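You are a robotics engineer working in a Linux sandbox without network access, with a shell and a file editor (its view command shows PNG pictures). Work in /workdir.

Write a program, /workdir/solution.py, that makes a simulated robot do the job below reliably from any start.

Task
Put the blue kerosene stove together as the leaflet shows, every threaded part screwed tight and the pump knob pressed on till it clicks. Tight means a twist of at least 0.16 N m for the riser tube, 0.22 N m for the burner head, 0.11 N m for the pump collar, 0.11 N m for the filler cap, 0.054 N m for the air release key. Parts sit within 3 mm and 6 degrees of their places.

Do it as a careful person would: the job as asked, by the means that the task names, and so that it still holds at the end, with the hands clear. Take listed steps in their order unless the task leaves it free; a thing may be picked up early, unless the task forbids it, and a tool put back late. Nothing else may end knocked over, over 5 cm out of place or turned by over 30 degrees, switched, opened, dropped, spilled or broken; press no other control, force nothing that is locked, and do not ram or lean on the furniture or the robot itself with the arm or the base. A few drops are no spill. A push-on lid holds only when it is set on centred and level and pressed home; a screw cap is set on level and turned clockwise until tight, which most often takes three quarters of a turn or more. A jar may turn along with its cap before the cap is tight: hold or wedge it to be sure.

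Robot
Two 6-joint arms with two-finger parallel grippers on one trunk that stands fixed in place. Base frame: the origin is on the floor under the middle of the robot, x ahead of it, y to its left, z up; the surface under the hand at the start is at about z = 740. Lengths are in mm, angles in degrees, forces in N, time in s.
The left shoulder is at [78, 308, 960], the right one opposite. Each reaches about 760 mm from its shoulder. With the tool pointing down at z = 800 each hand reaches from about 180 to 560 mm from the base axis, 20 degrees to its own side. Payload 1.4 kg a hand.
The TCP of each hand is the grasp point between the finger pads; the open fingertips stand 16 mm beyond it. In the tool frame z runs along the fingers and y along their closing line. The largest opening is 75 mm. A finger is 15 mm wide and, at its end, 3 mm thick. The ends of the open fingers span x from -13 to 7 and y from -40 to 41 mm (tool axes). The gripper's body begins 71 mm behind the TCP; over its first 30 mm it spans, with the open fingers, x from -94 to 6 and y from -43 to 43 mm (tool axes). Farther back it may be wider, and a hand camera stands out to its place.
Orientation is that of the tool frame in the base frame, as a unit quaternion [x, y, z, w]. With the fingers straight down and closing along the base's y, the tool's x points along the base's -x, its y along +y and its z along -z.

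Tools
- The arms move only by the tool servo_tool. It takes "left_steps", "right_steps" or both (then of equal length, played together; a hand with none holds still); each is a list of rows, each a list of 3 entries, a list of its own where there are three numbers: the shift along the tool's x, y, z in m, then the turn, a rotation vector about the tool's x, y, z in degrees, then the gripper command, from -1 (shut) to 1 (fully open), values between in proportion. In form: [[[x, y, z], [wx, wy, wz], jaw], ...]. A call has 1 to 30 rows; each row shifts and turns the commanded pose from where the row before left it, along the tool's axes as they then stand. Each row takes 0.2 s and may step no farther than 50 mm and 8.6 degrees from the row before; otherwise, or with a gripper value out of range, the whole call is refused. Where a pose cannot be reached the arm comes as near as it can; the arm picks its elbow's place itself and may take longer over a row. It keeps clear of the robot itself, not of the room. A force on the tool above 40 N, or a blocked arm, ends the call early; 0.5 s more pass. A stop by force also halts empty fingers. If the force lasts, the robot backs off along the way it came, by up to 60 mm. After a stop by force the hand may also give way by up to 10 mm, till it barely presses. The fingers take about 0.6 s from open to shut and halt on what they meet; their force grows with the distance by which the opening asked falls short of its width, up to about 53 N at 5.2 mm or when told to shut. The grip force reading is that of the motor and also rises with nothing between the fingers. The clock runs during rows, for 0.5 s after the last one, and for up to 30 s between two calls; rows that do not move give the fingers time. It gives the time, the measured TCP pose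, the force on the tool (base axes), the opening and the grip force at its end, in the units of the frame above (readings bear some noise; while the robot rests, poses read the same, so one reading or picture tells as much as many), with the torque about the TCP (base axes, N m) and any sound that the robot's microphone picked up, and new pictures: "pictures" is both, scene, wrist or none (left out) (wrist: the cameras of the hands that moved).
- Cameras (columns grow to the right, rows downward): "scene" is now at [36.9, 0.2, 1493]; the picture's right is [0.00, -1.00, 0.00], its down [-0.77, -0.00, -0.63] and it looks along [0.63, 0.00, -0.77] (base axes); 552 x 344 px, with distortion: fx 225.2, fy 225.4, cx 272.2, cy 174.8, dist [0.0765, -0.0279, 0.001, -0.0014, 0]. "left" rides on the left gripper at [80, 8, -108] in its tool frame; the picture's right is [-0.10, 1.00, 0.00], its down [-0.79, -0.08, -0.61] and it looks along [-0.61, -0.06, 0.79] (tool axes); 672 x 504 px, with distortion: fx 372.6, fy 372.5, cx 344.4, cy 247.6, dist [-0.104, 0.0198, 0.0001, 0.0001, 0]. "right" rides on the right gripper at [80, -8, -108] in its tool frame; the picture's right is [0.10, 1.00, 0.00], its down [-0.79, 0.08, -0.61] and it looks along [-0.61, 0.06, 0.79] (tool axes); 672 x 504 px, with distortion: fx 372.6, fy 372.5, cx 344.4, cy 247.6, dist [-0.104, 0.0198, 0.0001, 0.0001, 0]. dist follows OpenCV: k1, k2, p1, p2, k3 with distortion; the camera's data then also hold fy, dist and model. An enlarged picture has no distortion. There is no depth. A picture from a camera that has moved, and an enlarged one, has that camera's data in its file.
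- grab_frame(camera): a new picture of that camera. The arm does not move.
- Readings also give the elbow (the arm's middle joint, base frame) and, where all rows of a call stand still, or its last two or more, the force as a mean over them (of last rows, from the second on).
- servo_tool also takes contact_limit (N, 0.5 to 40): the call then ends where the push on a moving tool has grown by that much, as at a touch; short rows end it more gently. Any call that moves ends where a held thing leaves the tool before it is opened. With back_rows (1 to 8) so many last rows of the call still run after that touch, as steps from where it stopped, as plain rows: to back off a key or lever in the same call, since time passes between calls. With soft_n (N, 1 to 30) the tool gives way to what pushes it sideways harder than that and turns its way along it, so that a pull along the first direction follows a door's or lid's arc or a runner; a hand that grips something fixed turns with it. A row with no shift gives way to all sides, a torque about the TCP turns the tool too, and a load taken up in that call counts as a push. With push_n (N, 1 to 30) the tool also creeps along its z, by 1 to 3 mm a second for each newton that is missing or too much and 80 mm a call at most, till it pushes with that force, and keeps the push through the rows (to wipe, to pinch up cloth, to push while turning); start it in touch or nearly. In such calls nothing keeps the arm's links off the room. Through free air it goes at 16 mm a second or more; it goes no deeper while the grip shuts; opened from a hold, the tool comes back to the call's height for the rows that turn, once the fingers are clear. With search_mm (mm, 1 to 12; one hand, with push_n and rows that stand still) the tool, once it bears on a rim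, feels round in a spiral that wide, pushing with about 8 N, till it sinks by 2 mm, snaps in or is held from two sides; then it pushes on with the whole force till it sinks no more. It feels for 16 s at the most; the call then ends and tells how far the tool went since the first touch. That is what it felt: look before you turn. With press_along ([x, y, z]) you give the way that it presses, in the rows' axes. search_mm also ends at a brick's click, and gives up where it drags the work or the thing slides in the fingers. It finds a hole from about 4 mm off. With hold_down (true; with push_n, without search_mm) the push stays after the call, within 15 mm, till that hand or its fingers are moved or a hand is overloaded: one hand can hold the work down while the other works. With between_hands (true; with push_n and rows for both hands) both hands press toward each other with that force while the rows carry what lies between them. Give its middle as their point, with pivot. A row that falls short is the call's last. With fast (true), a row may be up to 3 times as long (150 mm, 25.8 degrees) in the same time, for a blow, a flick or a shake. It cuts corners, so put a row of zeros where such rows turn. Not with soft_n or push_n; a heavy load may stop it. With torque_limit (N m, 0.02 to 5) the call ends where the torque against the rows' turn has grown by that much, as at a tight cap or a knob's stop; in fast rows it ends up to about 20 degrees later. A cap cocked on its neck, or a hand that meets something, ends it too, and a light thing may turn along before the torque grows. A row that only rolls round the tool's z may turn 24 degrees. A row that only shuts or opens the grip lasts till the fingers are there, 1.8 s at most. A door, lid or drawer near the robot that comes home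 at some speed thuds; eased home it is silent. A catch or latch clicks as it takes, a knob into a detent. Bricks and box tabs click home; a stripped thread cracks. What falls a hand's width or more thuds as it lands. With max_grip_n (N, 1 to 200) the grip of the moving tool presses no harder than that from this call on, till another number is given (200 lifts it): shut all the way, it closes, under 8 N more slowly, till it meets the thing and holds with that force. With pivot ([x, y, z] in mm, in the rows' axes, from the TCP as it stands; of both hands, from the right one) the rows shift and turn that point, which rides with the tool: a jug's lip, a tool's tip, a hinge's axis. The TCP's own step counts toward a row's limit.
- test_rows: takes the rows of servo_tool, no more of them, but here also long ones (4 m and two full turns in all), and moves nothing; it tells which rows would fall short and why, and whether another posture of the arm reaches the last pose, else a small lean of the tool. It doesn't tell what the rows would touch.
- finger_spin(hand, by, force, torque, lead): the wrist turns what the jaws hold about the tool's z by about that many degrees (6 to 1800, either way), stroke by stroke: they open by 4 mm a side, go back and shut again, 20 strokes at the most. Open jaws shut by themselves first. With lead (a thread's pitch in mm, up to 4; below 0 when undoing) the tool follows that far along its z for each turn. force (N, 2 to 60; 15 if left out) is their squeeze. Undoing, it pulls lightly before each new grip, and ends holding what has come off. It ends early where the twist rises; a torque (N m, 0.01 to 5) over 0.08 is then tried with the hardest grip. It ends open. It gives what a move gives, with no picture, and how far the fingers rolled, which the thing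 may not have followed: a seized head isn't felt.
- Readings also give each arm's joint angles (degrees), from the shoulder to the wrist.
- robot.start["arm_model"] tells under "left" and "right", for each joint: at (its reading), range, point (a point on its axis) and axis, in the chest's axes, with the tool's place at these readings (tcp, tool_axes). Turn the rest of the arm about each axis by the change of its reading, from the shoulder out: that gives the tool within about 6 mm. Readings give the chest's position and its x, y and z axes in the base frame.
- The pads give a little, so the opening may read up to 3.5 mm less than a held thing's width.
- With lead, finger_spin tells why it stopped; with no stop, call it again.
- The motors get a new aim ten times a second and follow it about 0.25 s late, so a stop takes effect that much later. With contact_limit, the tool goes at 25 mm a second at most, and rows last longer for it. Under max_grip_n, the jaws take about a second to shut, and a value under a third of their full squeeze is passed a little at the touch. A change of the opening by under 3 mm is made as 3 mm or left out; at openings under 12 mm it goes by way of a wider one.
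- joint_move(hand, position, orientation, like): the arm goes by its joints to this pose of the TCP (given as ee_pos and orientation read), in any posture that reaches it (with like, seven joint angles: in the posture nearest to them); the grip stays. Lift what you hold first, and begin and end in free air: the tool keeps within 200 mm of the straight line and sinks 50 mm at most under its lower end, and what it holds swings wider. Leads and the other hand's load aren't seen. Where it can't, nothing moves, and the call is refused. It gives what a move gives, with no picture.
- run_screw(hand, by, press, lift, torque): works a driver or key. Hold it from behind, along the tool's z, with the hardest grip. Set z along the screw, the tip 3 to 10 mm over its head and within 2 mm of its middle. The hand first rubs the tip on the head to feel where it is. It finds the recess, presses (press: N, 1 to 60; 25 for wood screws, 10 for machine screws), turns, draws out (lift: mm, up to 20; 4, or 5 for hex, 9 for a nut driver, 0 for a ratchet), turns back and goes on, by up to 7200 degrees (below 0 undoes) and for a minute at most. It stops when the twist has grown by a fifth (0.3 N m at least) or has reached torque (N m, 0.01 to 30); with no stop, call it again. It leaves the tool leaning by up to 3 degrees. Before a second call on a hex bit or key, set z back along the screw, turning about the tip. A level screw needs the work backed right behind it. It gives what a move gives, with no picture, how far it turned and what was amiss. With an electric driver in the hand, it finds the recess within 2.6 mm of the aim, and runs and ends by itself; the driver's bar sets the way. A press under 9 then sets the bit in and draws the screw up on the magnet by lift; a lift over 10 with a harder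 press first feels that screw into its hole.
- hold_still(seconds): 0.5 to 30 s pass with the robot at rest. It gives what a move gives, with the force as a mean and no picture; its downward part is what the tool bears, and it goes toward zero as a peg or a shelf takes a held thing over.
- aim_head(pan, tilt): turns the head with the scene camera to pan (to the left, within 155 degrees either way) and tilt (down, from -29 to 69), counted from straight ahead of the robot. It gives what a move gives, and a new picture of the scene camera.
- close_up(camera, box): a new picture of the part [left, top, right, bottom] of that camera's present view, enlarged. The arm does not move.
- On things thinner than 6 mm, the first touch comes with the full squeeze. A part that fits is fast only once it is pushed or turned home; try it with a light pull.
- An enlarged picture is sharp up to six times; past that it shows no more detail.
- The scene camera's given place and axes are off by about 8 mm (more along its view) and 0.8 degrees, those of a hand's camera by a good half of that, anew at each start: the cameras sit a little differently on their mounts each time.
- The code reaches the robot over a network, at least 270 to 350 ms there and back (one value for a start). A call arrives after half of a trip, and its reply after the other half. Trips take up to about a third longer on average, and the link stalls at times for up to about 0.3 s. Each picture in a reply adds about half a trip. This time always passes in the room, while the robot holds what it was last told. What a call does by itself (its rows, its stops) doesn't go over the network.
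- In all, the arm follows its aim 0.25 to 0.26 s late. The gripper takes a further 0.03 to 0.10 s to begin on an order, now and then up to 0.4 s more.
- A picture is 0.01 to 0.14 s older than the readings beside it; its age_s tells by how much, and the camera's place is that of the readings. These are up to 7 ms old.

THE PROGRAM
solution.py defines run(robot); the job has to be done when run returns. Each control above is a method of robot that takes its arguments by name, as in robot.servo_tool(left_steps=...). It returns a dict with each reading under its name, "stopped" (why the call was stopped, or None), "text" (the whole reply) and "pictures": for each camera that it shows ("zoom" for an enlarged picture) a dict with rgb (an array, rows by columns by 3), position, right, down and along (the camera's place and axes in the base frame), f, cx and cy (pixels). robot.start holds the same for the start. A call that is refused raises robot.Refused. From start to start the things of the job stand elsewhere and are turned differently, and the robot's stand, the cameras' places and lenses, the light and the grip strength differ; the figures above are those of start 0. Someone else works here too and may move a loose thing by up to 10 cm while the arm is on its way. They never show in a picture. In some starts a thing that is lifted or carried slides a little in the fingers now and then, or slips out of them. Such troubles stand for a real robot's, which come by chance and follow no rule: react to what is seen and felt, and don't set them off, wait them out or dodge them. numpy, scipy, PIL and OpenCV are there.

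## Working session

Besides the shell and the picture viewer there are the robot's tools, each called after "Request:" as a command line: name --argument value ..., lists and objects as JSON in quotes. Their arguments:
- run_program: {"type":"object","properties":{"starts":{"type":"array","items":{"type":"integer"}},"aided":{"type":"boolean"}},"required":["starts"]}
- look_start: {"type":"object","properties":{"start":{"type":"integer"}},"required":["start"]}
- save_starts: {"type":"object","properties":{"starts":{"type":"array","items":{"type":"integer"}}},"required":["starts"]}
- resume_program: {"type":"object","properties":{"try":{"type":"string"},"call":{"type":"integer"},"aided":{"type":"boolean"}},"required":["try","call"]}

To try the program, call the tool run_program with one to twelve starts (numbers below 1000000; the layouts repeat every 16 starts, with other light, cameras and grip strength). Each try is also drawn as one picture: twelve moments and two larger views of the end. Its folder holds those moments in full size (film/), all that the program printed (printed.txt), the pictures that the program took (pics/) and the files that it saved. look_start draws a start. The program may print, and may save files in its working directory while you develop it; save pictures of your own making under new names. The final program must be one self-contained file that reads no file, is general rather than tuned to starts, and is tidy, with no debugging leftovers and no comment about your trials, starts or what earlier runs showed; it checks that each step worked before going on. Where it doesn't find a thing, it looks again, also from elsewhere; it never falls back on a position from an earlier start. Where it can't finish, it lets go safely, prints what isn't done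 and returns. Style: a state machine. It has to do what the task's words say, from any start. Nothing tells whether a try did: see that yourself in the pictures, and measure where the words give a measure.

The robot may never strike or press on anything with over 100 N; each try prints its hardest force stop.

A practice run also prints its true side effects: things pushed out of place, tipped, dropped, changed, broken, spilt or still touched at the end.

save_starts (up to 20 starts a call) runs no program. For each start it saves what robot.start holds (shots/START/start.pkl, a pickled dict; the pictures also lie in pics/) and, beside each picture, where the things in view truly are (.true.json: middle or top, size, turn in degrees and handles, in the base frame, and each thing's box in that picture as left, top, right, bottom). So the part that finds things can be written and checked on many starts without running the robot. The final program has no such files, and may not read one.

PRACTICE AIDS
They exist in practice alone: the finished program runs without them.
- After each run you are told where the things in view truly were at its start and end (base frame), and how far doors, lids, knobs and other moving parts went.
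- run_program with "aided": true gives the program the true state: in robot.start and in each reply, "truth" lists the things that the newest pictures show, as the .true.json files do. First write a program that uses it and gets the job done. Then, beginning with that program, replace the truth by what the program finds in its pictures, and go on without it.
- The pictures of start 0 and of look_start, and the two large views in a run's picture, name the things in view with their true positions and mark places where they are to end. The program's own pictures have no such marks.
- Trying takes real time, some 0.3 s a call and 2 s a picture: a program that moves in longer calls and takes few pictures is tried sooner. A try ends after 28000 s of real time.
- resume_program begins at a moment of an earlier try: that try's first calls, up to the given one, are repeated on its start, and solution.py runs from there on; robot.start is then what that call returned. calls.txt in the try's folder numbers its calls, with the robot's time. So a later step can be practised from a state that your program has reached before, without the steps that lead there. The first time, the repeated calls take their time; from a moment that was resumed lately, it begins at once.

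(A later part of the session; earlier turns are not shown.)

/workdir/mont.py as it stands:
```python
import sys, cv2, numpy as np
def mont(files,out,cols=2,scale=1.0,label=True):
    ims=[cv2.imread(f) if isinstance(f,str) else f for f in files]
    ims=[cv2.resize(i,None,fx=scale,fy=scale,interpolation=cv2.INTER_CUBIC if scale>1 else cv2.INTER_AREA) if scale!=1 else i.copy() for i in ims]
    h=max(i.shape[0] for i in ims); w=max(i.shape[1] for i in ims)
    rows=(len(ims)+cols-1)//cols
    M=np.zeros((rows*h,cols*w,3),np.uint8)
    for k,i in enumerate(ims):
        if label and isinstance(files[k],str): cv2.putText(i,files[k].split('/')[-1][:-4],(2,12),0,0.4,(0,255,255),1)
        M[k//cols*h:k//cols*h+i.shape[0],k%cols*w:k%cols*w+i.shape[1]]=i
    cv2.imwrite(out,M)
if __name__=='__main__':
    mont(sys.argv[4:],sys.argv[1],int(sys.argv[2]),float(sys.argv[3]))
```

```bash
cd /workdir && ls src && grep -n "def \|^class " src/k_fitting.py src/l_job.py && ls runs/041_start591/pics | sed -n 1,400p | tr '\n' ' ' | cut -c1-3000
```

```text
__pycache__
a_geom.py
b_vision.py
c_models.py
c_search.py
d_chain.py
e_arm.py
f_belief.py
g_bench.py
h_hand.py
i_plans.py
j_skills.py
k_fitting.py
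l_job.py
src/k_fitting.py:18:class Fitting:
src/k_fitting.py:25:    def __init__(self, grasp, seat, engaged=None, turned=0.0):
src/k_fitting.py:45:    def choose_tip(self):
src/k_fitting.py:60:    def tool(self, height, turned=0.0, aside=0 * UP, tip=0.0):
src/k_fitting.py:66:    def foot(self):
src/k_fitting.py:70:    def offset(self):
src/k_fitting.py:75:    def astray(self):
src/k_fitting.py:79:    def over_seat(self):
src/k_fitting.py:85:    def angle(self):
src/k_fitting.py:91:    def twist(self):
src/k_fitting.py:95:    def note(self, word):  # dev
src/k_fitting.py:98:    def hover_pose(self, height, tip):
src/k_fitting.py:106:    def rising(self, height):
src/k_fitting.py:110:    def measure(self):
src/k_fitting.py:125:    def lift_for(self, joints, height):
src/k_fitting.py:129:    def poise(self, height, aside, tip):
src/k_fitting.py:147:    def shove(self, way_to_go):
src/k_fitting.py:163:    def settle(self):
src/k_fitting.py:172:    def work_down(self, upright, twists, bias=0 * UP):
src/k_fitting.py:178:    def stand_upright(self, foot):
src/k_fitting.py:185:    def wobble(self):
src/k_fitting.py:190:    def inside_heights(self, height, landed):
src/k_fitting.py:201:    def try_entry(self, height, aside, tip):
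src/k_fitting.py:226:    def enter(self, height, tip):
src/k_fitting.py:241:    def slide_down(self, end, enough, force):
src/k_fitting.py:255:    def centre(self, height, tolerance):
src/k_fitting.py:267:    def lay_ring(self):
src/k_fitting.py:275:    def insert(self):
src/k_fitting.py:291:    def press_home(self):
src/k_fitting.py:305:    def arc(self, height, start, end, lag=0 * UP):
src/k_fitting.py:312:    def forced_apart(self):
src/k_fitting.py:316:    def regrip(self, height, squeeze):
src/k_fitting.py:326:    def count_turn(self, start, least):
src/k_fitting.py:330:    def stroke(self, height, most):
src/k_fitting.py:348:    def stands_twist(self, height):
src/k_fitting.py:366:    def wing_resists(self, height, left):
src/k_fitting.py:378:    def screw(self):
src/k_fitting.py:380:        def sunk():
src/k_fitting.py:395:    def hand_over(self, frame):
src/k_fitting.py:400:    def release(self):
src/k_fitting.py:409:def stove_views(hand, part):
src/k_fitting.py:419:def seen_on_stove(bench, part, views):
src/l_job.py:25:class Job:
src/l_job.py:28:    def __init__(self, robot):
src/l_job.py:39:    def run(self):
src/l_job.py:56:    def seat(self):
src/l_job.py:59:    def begin(self, stage):
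src/l_job.py:63:    def parts_for(self, seat):
src/l_job.py:66:    def fitter_of(self, part):
src/l_job.py:69:    def use(self, hand):
src/l_job.py:76:    def look_round(self, hand, views):
src/l_job.py:87:    def scan(self, points):
src/l_job.py:94:    def pick(self, grasp):
src/l_job.py:103:    def shift(self, part, plan):
src/l_job.py:112:    def relay(self, part, taker, keep_off=NO_POSTS):
src/l_job.py:116:    def look_closely(self, part):
src/l_job.py:129:    def push(self, part, planner):
src/l_job.py:142:    def bring_near(self, part):
src/l_job.py:151:    def pick_one(self, parts, slacks):
src/l_job.py:158:    def make_handy(self, parts):
src/l_job.py:170:    def rate_places(self):
src/l_job.py:175:    def can_work_at(self, seat):
src/l_job.py:183:    def in_place(self, frame):
src/l_job.py:191:    def survey(self):
src/l_job.py:202:    def calibrate(self):
src/l_job.py:218:    def clear_way(self):
src/l_job.py:231:    def move_tank(self):
src/l_job.py:246:    def lay_out(self):
src/l_job.py:258:    def fetch(self):
src/l_job.py:273:    def straighten(self):
src/l_job.py:283:    def insert(self):
src/l_job.py:293:    def screw(self):
src/l_job.py:297:    def release(self):
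src/l_job.py:302:    def check(self):
src/l_job.py:326:    def tick_off(self):
src/l_job.py:332:    def review(self):
src/l_job.py:342:    def take_again(self):
src/l_job.py:373:    def recover(self):
src/l_job.py:385:    def empty(self, hand):
src/l_job.py:399:    def resume(self):
src/l_job.py:406:    def search(self):
src/l_job.py:426:    def examine(self):
src/l_job.py:435:    def finish(self):
src/l_job.py:449:def run(robot):
000_left.json 000_left.png 000_right.json 000_right.png 000_scene.json 000_scene.png 003_scene.json 003_scene.png 004_zoom.json 004_zoom.png 005_zoom.json 005_zoom.png 006_zoom.json 006_zoom.png 007_zoom.json 007_zoom.png 008_zoom.json 008_zoom.png 011_left.json 011_left.png 013_left.json 013_left.png 016_left.json 016_left.png 020_right.json 020_right.png 023_right.json 023_right.png 025_right.json 025_right.png 029_left.json 029_left.png 033_right.json 033_right.png 050_left.json 050_left.png 055_right.json 055_right.png 091_right.json 091_right.png 094_right.json 094_right.png 096_right.json 096_right.png 100_left.json 100_left.png 103_left.json 103_left.png 105_left.json 105_left.png 109_right.json 109_right.png 122_left.json 122_left.png 136_right.json 136_right.png 143_right.json 143_right.png 145_right.json 145_right.png 146_zoom.json 146_zoom.png 148_right.json 148_right.png 160_right.json 160_right.png 167_right.json 167_right.png 168_zoom.json 168_zoom.png 208_right.json 208_right.png 209_zoom.json 209_zoom.png 212_right.json 212_right.png 218_right.json 218_right.png 219_zoom.json 219_zoom.png 235_right.json 235_right.png 236_zoom.json 236_zoom.png 239_right.json 239_right.png 246_right.json 246_right.png 247_zoom.json 247_zoom.png 287_right.json 287_right.png 288_zoom.json 288_zoom.png 290_right.json 290_right.png 296_right.json 296_right.png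 298_zoom.json 298_zoom.png 312_right.json 312_right.png 313_zoom.json 313_zoom.png 315_right.json 315_right.png 316_zoom.json 316_zoom.png 319_right.json 319_right.png 320_zoom.json 320_zoom.png 322_right.json 322_right.png 329_right.json 329_right.png 330_zoom.json 330_zoom.png 349_right.json 349_right.png 350_zoom.json 350_zoom.png 352_right.json 352_right.png 353_zoom.json 353_zoom.png 355_right.json 355_right.png 356_zoom.json 356_zoom.png 358_right.json 358_right.png 365_right.json 365_right.png 366_zoom.json 366_zoom.png 394_right.json 394_right.png 395_zoom.json 395_zoom.png 397_right.json 397_right.png 398_zoom.json 398_zoom.png 400_right.json 400_right.png 401_zoom.json 401_zoom.png 404_right.json 404_right.png 405_zoom.json 405_zoom.png 408_right.json 408_right.png 409_zoom.json 409_zoom.png 411_right.json 411_right.png 412_zoom.json 412_zoom.png 415_right.json 415_right.png 416_zoom.json 416_zoom.png 418_right.json 418_right.png 419_zoom.json 419_zoom.png 421_right.json 421_right.png 422_zoom.json 422_zoom.png 425_right.json 425_right.png 426_zoom.json 426_zoom.png 428_right.json 428_right.png 429_zoom.json 429_zoom.png 431_right.json 431_right.png 432_zoom.json 432_zoom.png 435_right.json 435_right.png 436_zoom.json 436_zoom.png 439_right.json 439_right.png 440_zoom.json 440_zoom.png 442_right.json 442_right.png 443_zoom.json 443_zoom.png 446_right.json 446_right.png 447_zoom.json 447_zoom.png 449_right.json 449_right.png 450_zoom.json 450_zoom.png 452_right.json 452_right.png 453_zoom.json 453_zoom.png 456_right.json 456_right.png 457_zoom.json 457_zoom.png 459_right.json 459_right.p
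```

```bash
cd /workdir && cat src/l_job.py
```

```text
from k_fitting import *


# ---------------------------------------------------------------------------
# The job, as a state machine: each state does one step and returns the next state
# ---------------------------------------------------------------------------

SEATS = [Seat(RISER, pose(29.6 * UP), 9, 10, 2.5, turns=1440, squeeze=22),
         Seat(CUP, pose(75.2 * UP), 11.7, 10, 3.2),
         Seat(HEAD, pose(78 * UP), 9, 10, 3.2, turns=1455, squeeze=15),
         Seat(INNER_CAP, pose(111.5 * UP), 12.3, 6, 4.5),
         Seat(OUTER_CAP, pose(111.5 * UP), 6.8, 6, 4.5, peg=True, clear=18),
         *(Seat(LEG, SOCKETS[index] @ pose(-33.8 * UP), 33.8, 10, 4.5, peg=True, drop=22, push=1.2) for index in (2, 0, 1)),
         Seat(RING, pose(153.4 * UP), 10.5, 0, 0),
         Seat(FILLER_CAP, pose(NECK - 12 * UP), 12, 5, 5, turns=1080, squeeze=23),
         Seat(KEY, pose(NECK + 4.8 * UP), 7.2, 7, 2.1, turns=1080, squeeze=14),
         Seat(PLUNGER, pose(BARREL - 62 * UP), 63.5, 8, 4.5, peg=True, drop=25, landing=2, push=1.2),
         Seat(COLLAR, pose(BARREL - 11 * UP), 11, 6, 3, turns=1080, squeeze=23, clear=49),
         Seat(KNOB, pose(BARREL + 29 * UP), 9, 10, 2.5)]
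LOOKOUTS = [vec(x, y, TABLE) for y in (-460, -260, -60, 60, 260, 460) for x in (330, 580)]
CHECK_SIDES = ((-70, 0, 5), (70, 0, 5), (20, 20, 5), (-20, -20, 5))
MOST_STATES, MOST_SETBACKS, MOST_MOVES, MOST_HAULS = 600, 14, 16, 4


class Job:
    """Stage is the state to come back to after a setback or a side task."""

    def __init__(self, robot):
        self.robot, self.bench = robot, Bench(robot)
        self.left, self.right = self.hands = [Hand(robot, side, self.bench) for side in SIDES]
        self.seats = list(SEATS)
        self.stage = self.survey
        self.haul = self.grasp = self.fitting = self.ring_fitting = None
        self.setbacks = self.hauls = 0
        self.reviewed = False
        self.drawbacks, self.moves = {}, Counter()
        self.tried, self.laid_out, self.fitted = [], [], []

    def run(self):
        state = self.stage
        for _ in range(MOST_STATES):
            DEV.say('STATE', state.__name__)  # dev
            try:
                state = state()
            except (Trouble, self.robot.Refused, np.linalg.LinAlgError) as trouble:
                print(f'Setback: {trouble}')
                DEV.say('SETBACK', repr(trouble)[:200])  # dev
                self.setbacks += 1
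                state = self.recover if self.setbacks <= MOST_SETBACKS else None
            if state is None:
                return

    # Helpers

    @property
    def seat(self):
        return self.seats[0]

    def begin(self, stage):
        self.stage, self.setbacks = stage, 0
        return stage

    def parts_for(self, seat):
        return [part for part in self.bench.parts if part.kind.upright is seat.kind and part.known and part not in self.fitted]

    def fitter_of(self, part):
        return self.left if part.kind.upright in (RING, LEG) else self.right

    def use(self, hand):
        """Get the other hand out of this one's way."""
        for other in self.hands:
            if other is not hand:
                other.park()
        return hand

    def look_round(self, hand, views):
        """Look at the tank from several places; returns how often it showed."""
        point, count = self.bench.tank.middle, 0
        for view in views:
            if self.use(hand).visit(point, *view):
                view = hand.look()
                count += bool(self.bench.sight_tank([view]))
                if self.hauls:
                    self.bench.refresh(view)
        return count

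    def scan(self, points):
        """Look at these places on the table with the hands' cameras, for as long as parts are missing."""
        for point in points:
            hand = nearest_first(self.hands, point)[0]
            if self.bench.missing and self.use(hand).visit(point, 330):
                self.bench.discover([hand.look()], self.bench.missing)

    def pick(self, grasp):
        """Take a part, after a setback a little higher or lower; False if it has moved and the plan is void."""
        self.grasp, self.fitting = grasp, None
        self.use(grasp.hand)
        if not sight_before_grasp(grasp):
            return False
        take(grasp, pose((0, 3, 0, -3)[self.setbacks % 4] * (not grasp.thing.kind.angle) * UP))
        return True

    def shift(self, part, plan):
        """Carry out a plan (grasp, pose on the table); False if there is none, or if the part was moved too often."""
        self.moves[part] += 1
        if not plan or self.moves[part] > MOST_MOVES:
            return False
        if self.pick(plan[0]):
            put_down(*plan)
        return True

    def relay(self, part, taker, keep_off=NO_POSTS):
        """Take a step toward having a loose part upright and within the taker's easy reach; False if there is none."""
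        return self.shift(part, turning_plan(self.hands, part, keep_off) or relay_plan(self.hands, part, taker, keep_off))

    def look_closely(self, part):
        """Look at a loose part from close by, after each setback from another side; returns the hand and its view."""
        rolls, others = np.roll((0, 50, -50, 90, -90), -self.setbacks), self.bench.bodies([part])
        for hand, roll, distance in product(nearest_first(self.hands, part.place), rolls, (190, 260, 330)):
            if self.use(hand).visit(part.middle, max(distance, 3 * part.kind.reach), roll, past=others):
                view = hand.look()
                self.bench.tell_apart(view, part)
                if part not in self.bench.refresh(view, part):
                    part.lose()
                    raise Trouble(f'the {part.kind.name} is not where it seemed to be')
                return hand, view
        return None, None

    def push(self, part, planner):
        """Move a part that cannot be gripped by a stroke of the fingers; False if the planner finds none."""
        view = self.look_closely(part)[1]
        if view:
            self.bench.sight(part, [view])
        for hand in nearest_first(self.hands, part.place):
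            stroke = planner(hand, part)
            if stroke:
                rake(self.use(hand), stroke)
                part.lose()
                return True
        return False

    def bring_near(self, part):
        """Take a step toward having a loose part handy; False if there is none."""
        taker = self.fitter_of(part)
        if part.carrier or self.moves[part] > MOST_MOVES or is_handy(taker, part):
            return False
        hand = nearest_first(self.hands, part.place)[0]
        too_far = norm((part.place - hand.base)[:2]) > 470 and not grasps(hand, part)
        return self.relay(part, taker) or too_far and self.push(part, rake_plan)

    def pick_one(self, parts, slacks):
        """Take one of the parts in a grasp fit for the next seat; returns the next state, or None if there is no such grasp."""
        for part in parts:
            grasp = grasp_for_seat(self.hands, part, self.seat, slacks)
            if grasp:
                return self.insert if self.pick(grasp) else self.fetch

    def make_handy(self, parts):
        """Stand one of the parts up or bring it near; returns the next state, or None if neither can be done."""
        part = next((part for part in parts if not part.carrier), parts[0])
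        if part.kind.angle and part.kind.upright in LONG_KINDS:
            plan = raising_plan(self.hands, part, self.seat)
            if plan and self.pick(plan[0]):
                stand_up(*plan)
                return self.insert
            if plan or self.shift(part, laying_plan(self.hands, part, self.seat)):
                return self.resume
        return self.resume if self.bring_near(part) else None

    def rate_places(self):
        hardest = next(seat for seat in SEATS if seat.kind is LEG)
        self.drawbacks = {place: drawback(place, self.left, hardest) + 100 * self.tried.count(place) for place in WORK_PLACES}
        DEV.say('drawbacks', list(self.drawbacks.values()))  # dev

    def can_work_at(self, seat):
        """Whether the tank stands so that a hand can reach this seat with its part."""
        if seat.kind in LONG_KINDS:
            return any(grasp_for_seat(self.hands, part, seat, [0]) for part in self.parts_for(seat))
        part = Thing(seat.kind, np.eye(4))
        ways = (Grasp(self.fitter_of(part), part, *seat.kind.holds[0], pitch) for pitch in seat.pitches)
        return any(seatings(grasp.hand, part, seat, grasp.grip, grasp.width) for grasp in ways)

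    def in_place(self, frame):
        """Whether a part sits well; the ring, which nothing centres, is held to a closer measure while tries are left."""
        miss, kind = frame[:3, 3] - self.seat.local[:3, 3], self.seat.kind
        play = min((2.6 if self.reviewed else 1.8) + 0.25 * self.setbacks, 3) if kind is RING else 3
        return norm(miss[:2]) < play and miss[2] < (4.5 if kind is LEG else 3) and lean_of(frame) < 6

    # States that get things ready

    def survey(self):
        """Find the things on the table with the head's camera."""
        for hand in self.hands:
            hand.jump(hand.parking)
        for aim in HEAD_AIMS:
            if not self.bench.rack or self.bench.missing:
                self.bench.survey(aim, self.bench.load_of(None))
        if not self.bench.rack:
            raise Trouble('the tank or the rack is not in sight')
        return self.begin(self.calibrate)

    def calibrate(self):
        """Learn where each hand's fingers and camera truly are."""
        before = self.bench.tank.frame
        for hand in self.hands:
            for across in (300, 380, 220):
                self.use(hand).travel(pose((330, hand.sign * across, 985), tool_axes(0)), 50)
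                if hand.find_fingers(hand.look()):
                    break
            if not self.look_round(hand, ((330, 0), (300, -hand.sign * 50))):
                raise Trouble(f'the tank does not show to the {hand.side} hand')
        self.bench.realign(before)
        if self.use(self.left).visit(apply(self.bench.rack.frame, 40 * UP), 330):
            sight_rack(self.bench, self.left.look())
        self.rate_places()
        return self.begin(self.clear_way)

    def clear_way(self):
        """Plan the tank's way to where both hands can work on it, and take away what stands there."""
        plan = haul_plan(self.bench, *self.hands, self.drawbacks)
        if not plan:
            self.look_round(self.left, ((300, 40), (300, -40)))
            raise Trouble('there is no way to bring the tank within reach')
        self.haul, in_way = plan
        DEV.say('haul', self.haul.place, self.haul.bow, [part.kind.name for part in in_way])  # dev
        for part in sorted(in_way, key=lambda part: norm(part.place - self.right.base)):
            if any(self.relay(part, taker, self.haul.swept) for taker in (self.fitter_of(part), self.left)):
                return self.resume
        return self.move_tank

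    def move_tank(self):
        grip_tank(self.bench, self.haul)
        self.hauls += 1
        drag_tank(self.bench, self.haul)
        release_tank(*self.hands)
        for hand in self.hands[::-1]:
            self.look_round(hand, ((270, -80), (250, 0, 0, 10), (270, 80)))
        DEV.say('tank', self.bench.tank.place, yaw_of(self.bench.tank.frame), DEV.truth('tank'), [self.can_work_at(seat) for seat in self.seats])  # dev
        if all(map(self.can_work_at, self.seats)) or self.hauls >= MOST_HAULS:
            return self.begin(self.lay_out)
        if norm((self.bench.tank.place - self.haul.at(1)[:3, 3])[:2]) < 10:
            self.tried.append(self.haul.place)
        self.rate_places()
        return self.clear_way

    def lay_out(self):
        """While the stove is low, bring near the parts that no hand could take straight to their seats."""
        for seat in self.seats:
            for part in self.parts_for(seat):
                if part.carrier is None and part.kind is not RING and part not in self.laid_out:
                    if not grasp_for_seat(self.hands, part, seat) and self.bring_near(part):
                        return self.resume
                    self.laid_out.append(part)
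        return self.begin(self.fetch)

    # States that fit one part

    def fetch(self):
        """Pick up the next part, or first get it to where and how it can be picked up; at need with a stretched arm."""
        if not self.seats:
            return None if self.reviewed else self.review
        DEV.say('=====', self.seat.kind.name)  # dev
        parts = self.parts_for(self.seat)
        if not parts:
            return self.search
        state = self.pick_one(parts, (4, 1)) or self.make_handy(parts) or self.pick_one(parts, (-2,))
        if state:
            return state
        if any(self.push(part, nudge_plan) for part in parts if not part.carrier and self.moves[part] < MOST_MOVES):
            return self.resume
        raise Trouble(f'the {self.seat.kind.name} is out of reach')

    def straighten(self):
        """Get a better grip on a long part that has swung in the fingers."""
        self.fitting = None
        self.moves[self.grasp.thing] += 1
        plan = self.moves[self.grasp.thing] <= MOST_MOVES and raising(self.grasp, self.seat)
        if not plan:
            raise Trouble(f'the {self.seat.kind.name} hangs askew in the fingers')
        stand_up(*plan)
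        return self.insert

    def insert(self):
        if self.seat.kind in LONG_KINDS:
            self.grasp.grip = self.grasp.thing.local
            if not hangs_well(self.grasp, self.seat):
                return self.straighten
        self.fitting = Fitting(self.grasp, self.seat)
        self.fitting.insert()
        self.stage = self.check
        return self.screw if self.seat.threaded else self.release

    def screw(self):
        self.fitting.screw()
        return self.release

    def release(self):
        self.stage = self.check
        self.fitting.release()
        return self.check

    def check(self):
        """See that the part sits in its place, a large one from three sides.

        The plunger's bright rod does not show well; it was felt into the barrel.
        """
        hand, part = self.fitting.hand, self.fitting.part
        if part.kind is PLUNGER:
            return self.tick_off
        views = stove_views(hand, part)
        seen = None if part.kind.large else seen_on_stove(self.bench, part, views)
        if seen is None or not self.in_place(seen):
            visits = (side for side in CHECK_SIDES if any(hand.visit(part.middle, way, *side) for way in (240, 280, 330)))
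            views += [view for _ in islice(visits, 2) for view in stove_views(hand, part)]
            found = seen_on_stove(self.bench, part, views)
            seen = seen if found is None else found
        if seen is None:
            part.lose()
            self.stage = self.fetch
            raise Trouble(f'the {part.kind.name} is not on the stove')
        if self.in_place(seen) and self.fitting.secure:
            return self.tick_off
        part.local = seen
        return self.take_again

    def tick_off(self):
        self.fitted.append(self.fitting.part)
        if self.seats.pop(0).kind is RING:
            self.ring_fitting = self.fitting
        return self.begin(self.fetch)

    def review(self):
        """The ring lies loose on the legs, so it is checked once more when all else is done."""
        self.fitting, self.reviewed = self.ring_fitting, True
        if not self.fitting: return None  # dev
        self.seats.append(self.fitting.seat)
        self.fitted.remove(self.fitting.part)
        self.begin(self.check)
        self.use(self.fitting.hand).visit(self.fitting.part.middle, 280)
        return self.check

    def take_again(self):
        """Grip a part that is on the stove but not home, to screw it on or to set it in anew.

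        The key is taken a little anticlockwise, as a tight one yields to the closing fingers only that way.
        """
        hand, part, seat = self.fitting.hand, self.fitting.part, self.seat
        self.setbacks += 1
        self.grasp = grasp_for_seat([hand], part, seat, (4, 1, -2))
        if not self.grasp or self.setbacks > MOST_SETBACKS:
            raise Trouble(f'the {part.kind.name} does not sit well')
        miss = part.local[:3, 3] - seat.local[:3, 3]
        engaged = seat.threaded and miss[2] < seat.entry - 2.5 and norm(miss[:2]) < 3.5
        hand.travel(self.grasp.before(self.grasp.back), self.grasp.jaw)
        view = hand.look()
        if part.kind is RING:
            yaw = yaw_of(aligned(view, part, self.bench.bodies([part]))) - yaw_of(part.frame)
            part.local = part.local @ flat_pose((0, 0, 0), wrap(yaw, RING.period))
        if part.kind is KEY:
            part.local = part.local @ flat_pose((0, 0, 0), 8)
        error = hand.locate_tank([view]) @ inverse(self.bench.tank.frame)
        frame = error @ part.frame
        self.stage = self.check
        take(self.grasp, error, lift=not engaged)
        if not engaged:
            self.stage = self.fetch
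            return self.insert
        self.fitting = Fitting(self.grasp, seat, frame, min(self.fitting.turned, seat.turns))
        return self.screw

    # States that deal with setbacks

    def recover(self):
        """Get the hands into a known state: a large part is mostly tried again as it is held, a small one is taken anew."""
        for hand in self.hands:
            if hand.held and self.fitting:
                firm = has_hold(hand, self.grasp.width)
                if firm and self.seat.kind.large and self.setbacks % 5:
                    return self.insert
                if not firm and self.fitting.over_seat:
                    return self.release
            self.empty(hand)
        return self.resume

    def empty(self, hand):
        """Put down what the hand still holds. A part that slips out just above its hole in the rack drops back in."""
        part, grasp, rack = hand.held, self.grasp, self.bench.rack
        if part and hand.width > 2:
            set_aside(grasp)
        elif part and grasp.carrier is rack and norm((part.frame - rack.frame @ grasp.origin)[:2, 3]) < 12:
            part.local, part.carrier, part.fallen = grasp.origin, rack, True
        elif part:
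            part.lose()
        if hand.jaw == 0:
            hand.let_go(hand.width + 22)
            hand.withdraw()
        hand.send(hand.rows([hand.order]), max_grip_n=200)

    def resume(self):
        """Take up the stage again, once it is known where and how each part lies that has fallen."""
        fallen = [part for part in self.bench.load_of(None) if part.fallen]
        if not fallen:
            return self.stage
        return self.examine if all(part.known for part in fallen) else self.search

    def search(self):
        """Look for missing parts: where they were last, then with the head's camera, then all over with the hands'.

        After several setbacks all loose parts are told apart anew, as one may have been taken for another.
        """
        bench, missing = self.bench, self.bench.missing
        self.scan([part.place for part in missing if part.fallen])
        for aim in HEAD_AIMS[:3]:
            if bench.missing:
                for hand in self.hands:
                    hand.park()
                bench.survey(aim, bench.load_of(None) if self.setbacks > 3 else bench.missing)
        self.scan(LOOKOUTS)
        if bench.missing == missing:
            self.setbacks += 2
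            for part in missing:
                part.fallen = True
            raise Trouble('nowhere in sight: ' + ', '.join(part.kind.name for part in missing))
        return self.resume

    def examine(self):
        """Look closely at a part that has fallen, to see how it rests."""
        part = next(part for part in self.bench.loose if part.fallen)
        hand = self.look_closely(part)[0]
        if hand:
            self.bench.recognise(hand.look(part.middle, np.clip(70 / part.kind.reach, 1, 2.5)), part)
        part.fallen = False
        return self.resume

    def finish(self):
        """Leave the hands empty and clear of the work, and tell what is not done."""
        for hand in self.hands:
            try:
                self.empty(hand)
                hand.park()
            except (Trouble, self.robot.Refused) as trouble:
                print(f'The {hand.side} hand could not be parked: {trouble}')
        if self.seats:
            print('Not done: ' + ', '.join(seat.kind.name for seat in self.seats))
        else:
            print('The stove is put together.')


def run(robot):
    robot = DEV.begin(robot)  # dev
    job = Job(robot)
    DEV.hook('job', job)  # dev
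    job.run()
    job.finish()
```

```bash
cd /workdir && cat src/k_fitting.py
```

```text
from j_skills import *


# ---------------------------------------------------------------------------
# Fitting a held part to the stove
# ---------------------------------------------------------------------------

SEARCH_PATTERN = [(0, 0), (0, 1.3), (0, -1.3), (0, 0), (-1.2, 2.4), (-1.2, -2.4), (1.2, 0)]
SIGHT_BIAS = 1.1
THREAD_PITCH, THREAD_LENGTH = 1.0, 3.5
SPARE_TURNS = 1100
# Twists at the wrist (N m), the joint's friction included: what ends the long strokes, what proves a part tight
# if it lasts, and what proves it at once.
STROKE_TWIST, STEP_TWIST, SURE_TWIST = 0.3, 0.4, 0.72
COLLAR_DEPTH, ROD_PLAY = 12.0, 9.0


class Fitting:
    """The work of one hand on one part at its seat; goal is where the part has to go, as last measured.

    A part is set down tipped and a little short of its mate, so that its low edge dips in; a shove then takes it
    to where that edge catches, and there it is stood upright.
    """

    def __init__(self, grasp, seat, engaged=None, turned=0.0):
        self.hand, self.part, self.width, self.seat = grasp.hand, grasp.thing, grasp.width, seat
        self.bench, self.name = self.hand.bench, seat.kind.name
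        self.grip = self.taken = self.part.local
        options = (seatings(self.hand, self.part, seat, self.grip, self.width, slack) for slack in (1, -1, -3))
        goals = next(filter(None, options), None)
        if not goals:
            raise Trouble(f'the seat of the {self.name} is out of reach')
        self.goal = goals[len(goals) // 2 if seat.threaded else 0]
        step = seat.kind.period or 15
        span = min(15 * (len(goals) - 1), 210) // step * step
        first = -15 * (len(goals) // 2 - (len(goals) - 1 - span // 15) // 2)
        if engaged is not None:
            first += wrap(yaw_of(engaged) - yaw_of(self.goal))
            self.goal = flat_pose(engaged[:3, 3], yaw_of(engaged))
        self.sweep, self.lag = (first, first + span), 0 * UP
        self.turned, self.reached, self.gripped = turned, 0.0, self.width
        self.secure = not seat.threaded and seat.kind is not KNOB
        self.choose_tip()

    def choose_tip(self):
        """Settle which edge of the part is the low one, and by how much it is tipped."""
        hand, seat = self.hand, self.seat
        inward = heading(hand.base - self.goal[:3, 3])
        if seat.kind is LEG:
            inward -= wrap(inward - yaw_of(self.goal) - 45, 90)
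        posts, outline = self.bench.posts([self.part]), hand.outline(self.width)
        for self.tip, side in ((seat.tip, 0), (seat.tip, 180), (0.6 * seat.tip, 0), (0.6 * seat.tip, 180), (0, 0)):
            self.low = toward(inward + side)
            tools = [self.tool(seat.entry + height, tip=self.tip) for height in (-4, 0, HOVER)]
            if all(hand.reaches(tool, 1) for tool in tools) and hand.gap(tools[1], outline, posts) > 4:
                break
        self.way = self.low if seat.peg else -self.low
        DEV.say('tip', self.tip, side, self.low, hand.joints_for(tools[1]), self.sweep)  # dev

    def tool(self, height, turned=0.0, aside=0 * UP, tip=0.0):
        """The tool's pose with the part at a height above its seat."""
        frame = shifted(self.goal @ flat_pose(height * UP, -turned), aside)
        return nudged(frame, np.r_[0, 0, 0, tip * np.cross(UP, self.low)]) @ inverse(self.grip)

    @property
    def foot(self):
        return apply(self.hand.frame, self.grip[:3, 3])

    @property
    def offset(self):
        """Where the part's foot is, counted from its seat."""
        return self.foot - self.goal[:3, 3]

    @property
    def astray(self):
        return norm(self.offset[:2]) > (5 if self.seat.threaded and self.offset[2] < self.seat.entry else 6.5)

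    @property
    def over_seat(self):
        """Whether the part, let go where it is, may well come to rest on its mate."""
        offset = self.part.place - self.goal[:3, 3]
        return norm(offset[:2]) < 30 and (self.seat.kind is not PLUNGER or offset[2] < self.seat.entry - 4)

    @property
    def angle(self):
        """How far the hand has turned clockwise from the goal."""
        middle = sum(self.sweep) / 2
        return middle + wrap(yaw_of(self.goal) - yaw_of(self.hand.frame @ self.grip) - middle)

    @property
    def twist(self):
        """The torque that stands against the hand's clockwise turn."""
        return -self.hand.frame[:3, 2] @ self.hand.reply[self.hand.side + '_wrist_torque']

    def note(self, word):  # dev
        DEV.say(word, self.offset, lean_of(self.hand.frame @ self.grip), self.hand.width, DEV.truth(self.name, self.seat.local[:2, 3]))  # dev

    def hover_pose(self, height, tip):
        """Pegs wait beside their holes, against whose darkness their ends would not show."""
        across = unit(np.cross(UP, self.tool(height)[:3, 0]))
        places = [self.tool(height + HOVER, aside=side * 20 * self.seat.peg * across, tip=tip) for side in (1, -1, 0)]
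        outline, posts = self.hand.outline(self.width, self.part.kind, self.grip), self.bench.posts([self.part])
        return next((tool for tool in places if self.hand.reaches(tool) and self.hand.gap(tool, outline, posts) > 9),
                    places[-1])

    def rising(self, height):
        """The tool's pose straight above where it is, with the part no lower than height."""
        return shifted(self.hand.frame, max(height - self.offset[2], 0) * UP)

    def measure(self):
        """Find the part and the tank in the same pictures."""
        hand, tank = self.hand, self.bench.tank
        check_hold(hand, self.width)
        wide, near = hand.look(), hand.look(self.part.place + 5 * UP, 1.8 if self.part.kind.large else 2.2)
        if not hand.inspect([wide, near], self.taken):
            raise Trouble(f'the {self.name} does not show in the fingers')
        if self.part.kind in LONG_KINDS and abs(pitch_of(self.part.local) - pitch_of(self.taken)) > 12:
            raise Trouble(f'the {self.name} has swung in the fingers')
        self.grip, yaw = self.part.local, yaw_of(self.goal) - yaw_of(tank.frame)
        seat = hand.locate_tank([wide, near]) @ flat_pose(self.seat.local[:3, 3], yaw)
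        sight = unit((self.foot - apply(hand.frame @ inverse(wide.tool), wide.eye)) * (1, 1, 0))
        self.goal = shifted(seat, SIGHT_BIAS * (self.part.kind is not RING) * sight)
        self.note('measured')  # dev

    def lift_for(self, joints, height):
        """The shoulder's turn that lifts the part by height."""
        return math.degrees(height / -joint_twists(self.hand.base, joints, self.foot)[0][1, 2])

    def poise(self, height, aside, tip):
        """Aim the part from above, so that the shoulder alone can set it down; returns the joints for that."""
        hand, target = self.hand, self.goal[:3, 3] + aside + height * UP
        joints, lifted = hand.joints_for(self.tool(height, 0, aside, tip)), self.rising(height + 10)
        above = joints - SHOULDER_ONLY * self.lift_for(joints, 10)
        hand.follow(hand.line(lifted, 6) + hand.line(hand.tool_for(above), 8, 3, lifted)[:-1] + [above])
        if norm(self.offset[:2]) > 35:
            raise Trouble(f'the {self.name} does not get over its seat')
        for tolerance in (0.12, 0.17, 0.22, 0.3):
            above = hand.fine_joints(self.grip[:3, 3], target)
            above[1] = above[1] - self.lift_for(above, 9) if self.offset[2] < height + 4.5 else hand.joints[1]
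            hand.point_wrist(above)
            joints = hand.fine_joints(self.grip[:3, 3], target)
            DEV.say('  wrist', (joints - hand.joints)[3:5], self.offset[2] - height)  # dev
            if norm((joints - hand.joints) * WRIST_ONLY) < tolerance and self.offset[2] > height + 2:
                break
        return joints

    def shove(self, way_to_go):
        """Urge the part along its way, harder and harder, till it catches; False if it slides on instead."""
        hand, start, wag = self.hand, self.offset, 0.2 * self.seat.push * np.cross(UP, self.way)
        rest, gone = hand.order - hand.way * hand.friction * WRIST_ONLY, 0.0
        for share in (0.4, 0.8, 1.25, 1.75, 2.3):
            force = share * self.seat.push
            if force > 4.5 or share > 2 and gone > way_to_go or force > 4 and gone > way_to_go + 2:
                break
            hand.urge(rest, [force * self.way + side * wag for side in (1, -1, 1, -1, 0)], self.grip[:3, 3])
            moved, before = self.offset - start, gone
            gone = moved @ self.way
            DEV.say('  shove', force, moved @ self.way, moved @ np.cross(UP, self.way), moved[2], DEV.truth(self.name, self.seat.local[:2, 3]))  # dev
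            if moved[2] < -2.5 or gone > way_to_go + 8 or before > way_to_go and gone < before + 1.3:
                break
        return gone < way_to_go + 8

    def settle(self):
        """Take the shove off, and wag the part under a firm downward push so that it centres itself."""
        hand, foot, wag = self.hand, self.grip[:3, 3], 0.4 * self.seat.push * np.cross(UP, self.way)
        load = hand.load_for(hand.joints, -1.6 * self.seat.push * UP, foot)
        rest = hand.joints + hand.sag + hand.friction * SHOULDER_ONLY + load
        hand.urge(rest, [share * wag for share in (0, 1, -1, 0.6, -0.6, 0.3, 0)], foot)
        hand.way = 1.0 * SHOULDER_ONLY
        self.note(' settled')  # dev

    def work_down(self, upright, twists, bias=0 * UP):
        """Take the part through poses about an upright one, bearing down on it all the while, and let it sink."""
        frames = [nudged(upright, twist) for twist in twists] + [shifted(upright, -depth * UP) for depth in (0, 2, 4)]
        path = [self.hand.joints_for(frame @ inverse(self.grip), self.hand.play) for frame in frames]
        self.hand.bear(path, bias - 1.4 * self.seat.push * UP, self.grip[:3, 3])

    def stand_upright(self, foot):
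        upright = flat_pose(foot, yaw_of(self.goal))
        twist = twist_between(upright, self.hand.frame @ self.grip)
        shares = np.linspace(1, 0, int(max(norm(twist[:3]) / 2.5, norm(twist[3:]) / 1.7)) + 2)[1:-1]
        self.work_down(upright, [share * twist for share in shares], 0.15 * self.seat.push * self.way)
        self.note(' upright')  # dev

    def wobble(self):
        leans = [np.r_[0, 0, 0, 2.2 * toward(angle)] for angle in range(0, 450, 45)]
        self.work_down(flat_pose(self.foot, yaw_of(self.goal)), leans)
        self.note(' wobbled')  # dev

    def inside_heights(self, height, landed):
        """The heights between which a part counts as in its mate, having met it at height and come to rest at landed.

        A threaded part sinks so little that the drop since the landing has to tell.
        """
        if not self.seat.threaded or height > self.seat.entry:
            return -10, height - min(0.55 * height, 7.5 if height > 20 else 5.5)
        thread = self.seat.turns / 360 * THREAD_PITCH
        surely_in, dropped = 0.3 * height + 0.7 * thread - 1.2, landed - max(0.45 * (height - thread), 2.6)
        return thread - 6.5, surely_in if landed < surely_in else np.clip(dropped, height - 7, (height + thread) / 2 + 0.6)

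    def try_entry(self, height, aside, tip):
        """One try at getting the part into its mate; True if it has gone in.

        Above the entry the mate is the plunger's rod, which goes along with a shove and has to be brought back.
        A leg that lands early is pressed down too hard to be shoved.
        """
        seat, on_rod = self.seat, height > self.seat.entry
        self.hand.land(self.poise(height, aside - seat.run_up * bool(tip) * self.way, tip), seat.landing, self.grip[:3, 3])
        self.note(' landed')  # dev
        landed = self.offset[2]
        if seat.kind is LEG and landed > height + 0.5:
            self.goal = shifted(self.goal, min(landed - height + 2.5, 6) * UP)
            return False
        if landed > height - (5.5 if tip else 2.5):
            if not tip or not self.shove(seat.run_up + ROD_PLAY * on_rod):
                return False
            self.settle()
        deepest, inside = self.inside_heights(height, landed)
        self.stand_upright(self.foot - on_rod * self.offset * (1, 1, 0))
        if self.offset[2] > inside and not self.astray:
            self.wobble()
        entered = deepest < self.offset[2] < inside and (norm(self.offset[:2]) < ROD_PLAY + 2 if on_rod else not self.astray)
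        DEV.hook('verdict', self, entered)  # dev
        return entered and (seat.kind is not KNOB or self.press_home())

    def enter(self, height, tip):
        """Find the way in at the height where the part meets its mate."""
        for count, (along, across) in enumerate(SEARCH_PATTERN):
            if count == 3:
                self.hand.go(self.rising(height + 12), step=6)
                self.hand.go(self.hover_pose(height + 12 * (height > self.seat.entry), tip), step=10)
                self.measure()
            check_hold(self.hand, self.width)
            DEV.say('try', count)  # dev
            if self.try_entry(height, along * self.way + across * np.cross(UP, self.way), tip):
                self.goal = shifted(self.goal, self.offset * (1, 1, 0))
                return
        self.hand.go(self.rising(self.seat.clear + HOVER), step=8)
        raise Trouble(f'the {self.name} does not go in')

    def slide_down(self, end, enough, force):
        """Lower the part along its mate; it has to get below enough."""
        start = self.offset[2]
        for height in np.linspace(start, end, int(max(start - end, 0) / 14) + 2)[1:]:
            self.hand.press(self.hand.line(self.tool(height), 3.5, 2), force)
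            self.note(f' lower {height:.0f} {force}')  # dev
            if self.offset[2] > max(height + 3, enough - 2):
                self.wobble()
            if self.offset[2] > height + 6:
                break
        if self.offset[2] > enough or norm(self.offset[:2]) > (11 if self.seat.kind in LONG_KINDS else 6.5):
            self.hand.go(self.rising(self.seat.clear + HOVER), step=8)
            raise Trouble(f'the {self.name} does not slide down')

    def centre(self, height, tolerance):
        """Hold the part over its seat at a height, by small moves of the shoulder and the wrist."""
        hand = self.hand
        for _ in range(4):
            level = abs(height - self.offset[2]) < 2
            if level and norm(self.offset[:2]) < tolerance:
                break
            joints = hand.fine_joints(self.grip[:3, 3], self.goal[:3, 3] + (self.offset[2] if level else height) * UP)
            joints[1] = hand.joints[1] if level else joints[1]
            hand.point_wrist(joints)
            self.note(f' trim {height}')  # dev

    def lay_ring(self):
        """Lower the ring between the legs' tips. Nothing centres it there, so it is measured again on the way."""
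        self.hand.go(self.tool(16), step=6)
        self.centre(14, 2.0)
        self.measure()
        self.centre(9, 1.2)
        self.centre(4, 0.6)

    def insert(self):
        """Bring the part from the air into its mate: to its seat, or to the start of its thread."""
        seat = self.seat
        self.hand.travel(self.hover_pose(seat.clear, self.tip))
        self.measure()
        DEV.hook('trials', self)  # dev
        if seat.kind is RING:
            return self.lay_ring()
        if seat.kind is COLLAR:
            self.enter(seat.clear - COLLAR_DEPTH, self.tip)
            self.slide_down(seat.entry + 12, seat.entry + 18, 0)
            self.measure()
        self.enter(seat.entry, self.tip)
        if not seat.threaded and seat.kind is not KNOB:
            self.slide_down(0, seat.drop, 1.5)

    def press_home(self):
        """Press down, harder and harder, till the part snaps in."""
        hand = self.hand
        joints, rest, hand.sounds = hand.joints, hand.order, ''
        for force in range(6, 43, 6):
            going = hand.send(hand.rows([rest + hand.load_for(joints, (less - force) * UP) for less in (4.5, 3, 1.5, 0)]))
            self.note(f' press {force:.0f} {hand.reply[hand.side + "_wrist_force"]}')  # dev
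            self.secure = 'snap' in hand.sounds or 'click' in hand.sounds
            if self.secure or not going or norm(self.offset[:2]) > 7 + 0.2 * force:
                break
        hand.send(hand.rows(np.linspace(hand.order, hand.joints + hand.sag, 6)[1:]))
        self.note(' eased')  # dev
        return self.secure

    def arc(self, height, start, end, lag=0 * UP):
        """Joints for a turn about the part, slowing down at its end so that the arm does not swing past."""
        steps = np.r_[0, np.ones(int(abs(end - start) / 21)), 0.6, 0.3, 0.1]
        angles = start + (end - start) * np.cumsum(steps) / steps.sum()
        return [self.hand.joints_for(self.tool(height, angle) @ pose(-lag)) for angle in angles]

    @property
    def forced_apart(self):
        """Whether the fingers stand wider than the flats that they held."""
        return self.hand.width > self.width + 1.2

    def regrip(self, height, squeeze):
        """Open the hand, take it back as far as its sweep and the part's flats allow, and shut it."""
        hand, step = self.hand, self.part.kind.period or 1
        self.reached -= max((self.reached - self.sweep[0] + 1) // step, 0) * step
        back = hand.orders(self.arc(height, self.angle, self.reached, self.lag)[1:])
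        rows = hand.rows([hand.joints + hand.sag]) + hand.rows([hand.order], min(2 * self.part.kind.radius + 16, OPEN))
        rows += hand.rows(back + back[-1:], fast=True) + hand.rows([hand.order], 0)
        if not hand.send(rows, fast=True, max_grip_n=squeeze) or hand.width < max(self.width - 4.5, 2):
            raise Trouble(f'the fingers have lost the {self.name}')

    def count_turn(self, start, least):
        self.turned += max(self.reached - start, least)
        self.hand_over(self.hand.frame @ self.grip)

    def stroke(self, height, most):
        """Turn the part on with a light grip, a new one if the sweep is used up; False if the arm was stopped."""
        hand = self.hand
        again = self.reached > max(self.sweep[1] - 20, self.sweep[0] + self.part.kind.period - 1)
        if again:
            self.regrip(height, self.seat.squeeze)
        self.gripped, start, self.reached = hand.width, self.reached, min(self.sweep[1], self.reached + most)
        forth = self.arc(height, start, self.reached)
        orders = [order + hand.load_for(order, -UP) for order in hand.orders(forth[1:], forth[0])]
        going = hand.send(hand.rows(orders, fast=True), fast=True, max_grip_n=self.seat.squeeze)
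        self.reached = self.reached if going else self.angle
        self.count_turn(start, 10)
        self.note(f' stroke {self.turned:.0f} h {height:.1f} tw {self.twist:.2f} lag {self.lag.round(1)}')  # dev
        if going and again and self.twist < STROKE_TWIST and not self.forced_apart:
            miss = twist_between(np.eye(4), inverse(self.tool(height, self.reached)) @ hand.frame)[:3]
            self.lag = np.clip(self.lag + 0.6 * miss * (1, 0, 1), -5, 5)
        return going

    def stands_twist(self, height):
        """Turn the part on in short steps with the hardest grip; True once it stands far more twist than it needs."""
        hand, resisted = self.hand, 0
        self.regrip(height, 200)
        for count in range(30):
            start, late = self.angle, self.turned - self.seat.turns
            goal = self.tool(height, start + (7 if late < 80 else 14))
            going = hand.send(hand.rows(hand.orders([hand.joints_for(goal)]) * 2))
            self.reached = self.angle
            self.count_turn(start, 3)
            self.note(f' twist {self.twist:.2f} at {self.turned:.0f}')  # dev
            resisted = max(resisted + (1 if self.twist > STEP_TWIST else -1), 0)
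            if going and (self.twist > SURE_TWIST or resisted >= 5):
                return True
            if not going or self.reached > self.sweep[1] - 14 + 24 * bool(resisted) or count and late < -40 and not resisted:
                break
        return False

    def wing_resists(self, height, left):
        """Turn the key on; True once it is so tight that its wing forces the fingers apart.

        Near the end the strokes are short, so that the fingers do not slide past the wing's corners.
        """
        going, width = self.stroke(height, 62 if left > 70 else 24), self.hand.width
        if going and left < 200 and width > max(self.gripped, self.width) + 1.5:
            return True
        if self.forced_apart and (left >= 200 or width > self.width + 6):
            raise Trouble(f'the fingers sit askew on the {self.name}')
        return False

    def screw(self):
        """Turn the part down its thread, in long strokes till it is nearly home and then in short ones."""
        def sunk():
            return min(self.turned / 360 * THREAD_PITCH, THREAD_LENGTH)
        top, free = self.offset[2] + sunk(), not self.turned
        self.hand_over(self.part.frame)
        while not self.secure:
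            left = self.seat.turns - 10 - self.turned
            if left < -SPARE_TURNS:
                raise Trouble(f'the {self.name} does not get tight')
            if self.seat.kind is KEY:
                self.secure = self.wing_resists(top - sunk(), left)
            elif free and left > 15:
                free = self.stroke(top - sunk(), left) and self.twist < STROKE_TWIST and not self.forced_apart
            else:
                self.secure, free = self.stands_twist(top - sunk()), True

    def hand_over(self, frame):
        """Count the part as a piece of the stove, in its seat and turned like frame."""
        tank = self.bench.tank
        self.part.local, self.part.carrier = flat_pose(self.seat.local[:3, 3], yaw_of(frame) - yaw_of(tank.frame)), tank

    def release(self):
        hand, part = self.hand, self.part
        self.hand_over(part.frame)
        room = 9 if part.kind is INNER_CAP else 14
        hand.let_go(max(self.width, 2 * part.kind.radius * self.seat.threaded) + room)
        hand.withdraw(45)
        hand.send(hand.rows([hand.order] * 2, OPEN), max_grip_n=200)


def stove_views(hand, part):
    """A wide and a close view of a part on the stove, placed in the tank's frame by the tank that they show."""
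    views = [hand.look(), hand.look(part.middle, 1.5 if part.kind.large else 2.2)]
    tank = hand.bench.sight_tank(views)
    for view in views if tank else ():
        view.frame = inverse(tank.frame) @ view.frame
        view.gripper = [(shapes, inverse(tank.frame) @ frame) for shapes, frame in view.gripper]
    return views if tank else []


def seen_on_stove(bench, part, views):
    """The part's pose in the tank's frame as these views show it, or None."""
    if not views:
        return None
    kind, fits = part.kind, []
    others = [(shapes, inverse(bench.tank.frame) @ frame) for shapes, frame in bench.bodies([part])]
    yaws = {RISER: (20, -20), KEY: (30, -30, 60, -60, 90)}.get(kind, ())
    shifts = [8 * UP] + [9 * toward(angle) for angle in range(0, 360, 60) if kind is RING]
    lean = 0.7 if kind in (LEG, KEY) else 2
    for change in [flat_pose(0 * UP, yaw) for yaw in (0, *yaws)] + [pose(shift) for shift in shifts]:
        fits.append(fit_body(views, kind.shapes, part.local @ change, [1, 1, 3, lean, lean, 12], 6, 0, others))
        DEV.say('SITS', kind.name, len(views), twist_between(part.local, fits[-1].frame), fits[-1].support, fits[-1].count, DEV.truth(kind.name, part.local[:2, 3]))  # dev
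        if fits[-1].support > 0.75:
            break
    fit = max(fits, key=lambda fit: fit.support + 0.1 * (fit is fits[0]))
    return fit.frame if fit.support > 0.55 else None
```

```bash
cd /workdir && P=runs/041_start591/pics && python3 mont.py m591a.png 3 0.7 $P/288_zoom.png $P/298_zoom.png $P/313_zoom.png $P/316_zoom.png $P/320_zoom.png $P/330_zoom.png $P/350_zoom.png $P/353_zoom.png $P/356_zoom.png $P/366_zoom.png $P/395_zoom.png $P/398_zoom.png && sed -n 296,402p runs/041_start591/calls.txt | cut -c1-220
```

```text
296 670.9 s servo_tool
297 672.1 s servo_tool
298 675.8 s servo_tool
299 677.4 s servo_tool
300 679.3 s servo_tool
301 680.7 s servo_tool
302 681.0 s grab_frame
303 681.5 s close_up
304 684.9 s servo_tool
305 685.2 s grab_frame
306 685.6 s close_up
307 689.9 s servo_tool
308 690.1 s grab_frame
309 690.6 s close_up
310 693.9 s servo_tool
311 694.2 s grab_frame
312 696.2 s servo_tool
313 698.2 s servo_tool
314 700.2 s servo_tool
315 702.2 s servo_tool
316 704.6 s servo_tool
317 704.9 s grab_frame
318 705.4 s close_up
319 708.0 s servo_tool
320 710.1 s servo_tool
321 711.7 s servo_tool
322 713.0 s servo_tool
323 714.2 s servo_tool
324 715.4 s servo_tool
325 716.7 s servo_tool
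326 718.6 s servo_tool
327 720.4 s servo_tool
328 722.3 s servo_tool
329 724.2 s servo_tool
330 726.6 s servo_tool
331 728.6 s servo_tool
332 731.1 s servo_tool
333 733.1 s servo_tool
334 734.7 s servo_tool
335 735.9 s servo_tool
336 737.8 s servo_tool
337 739.6 s servo_tool
338 741.9 s servo_tool
339 743.7 s servo_tool
340 747.2 s servo_tool
341 748.4 s servo_tool
342 750.1 s servo_tool
343 752.1 s servo_tool
344 753.5 s servo_tool
345 753.8 s grab_frame
346 754.3 s close_up
347 757.6 s servo_tool
348 758.0 s grab_frame
349 758.5 s close_up
350 762.8 s servo_tool
351 763.1 s grab_frame
352 763.7 s close_up
353 765.4 s servo_tool
354 766.4 s servo_tool
355 767.0 s grab_frame
356 767.5 s close_up
357 771.8 s servo_tool
358 772.1 s grab_frame
359 772.7 s close_up
360 777.1 s servo_tool
361 777.4 s grab_frame
362 777.9 s close_up
363 779.6 s servo_tool
364 780.6 s servo_tool
365 780.9 s grab_frame
366 781.4 s close_up
367 785.9 s servo_tool
368 786.2 s grab_frame
369 786.7 s close_up
370 790.9 s servo_tool
371 791.2 s grab_frame
372 791.8 s close_up
373 793.4 s servo_tool
374 794.4 s servo_tool
375 794.7 s grab_frame
376 795.2 s close_up
377 799.6 s servo_tool
378 800.0 s grab_frame
379 800.4 s close_up
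380 804.7 s servo_tool
381 805.1 s grab_frame
382 805.5 s close_up
383 807.2 s servo_tool
384 808.3 s servo_tool
385 808.6 s grab_frame
386 809.0 s close_up
387 813.3 s servo_tool
388 813.7 s grab_frame
389 814.2 s close_up
390 818.4 s servo_tool
391 818.7 s grab_frame
392 819.2 s close_up
393 820.9 s servo_tool
394 821.9 s servo_tool
395 822.3 s grab_frame
396 822.7 s close_up
397 827.2 s servo_tool
398 827.5 s grab_frame
399 828.0 s close_up
400 832.4 s servo_tool
401 832.8 s grab_frame
402 833.2 s close_up
```

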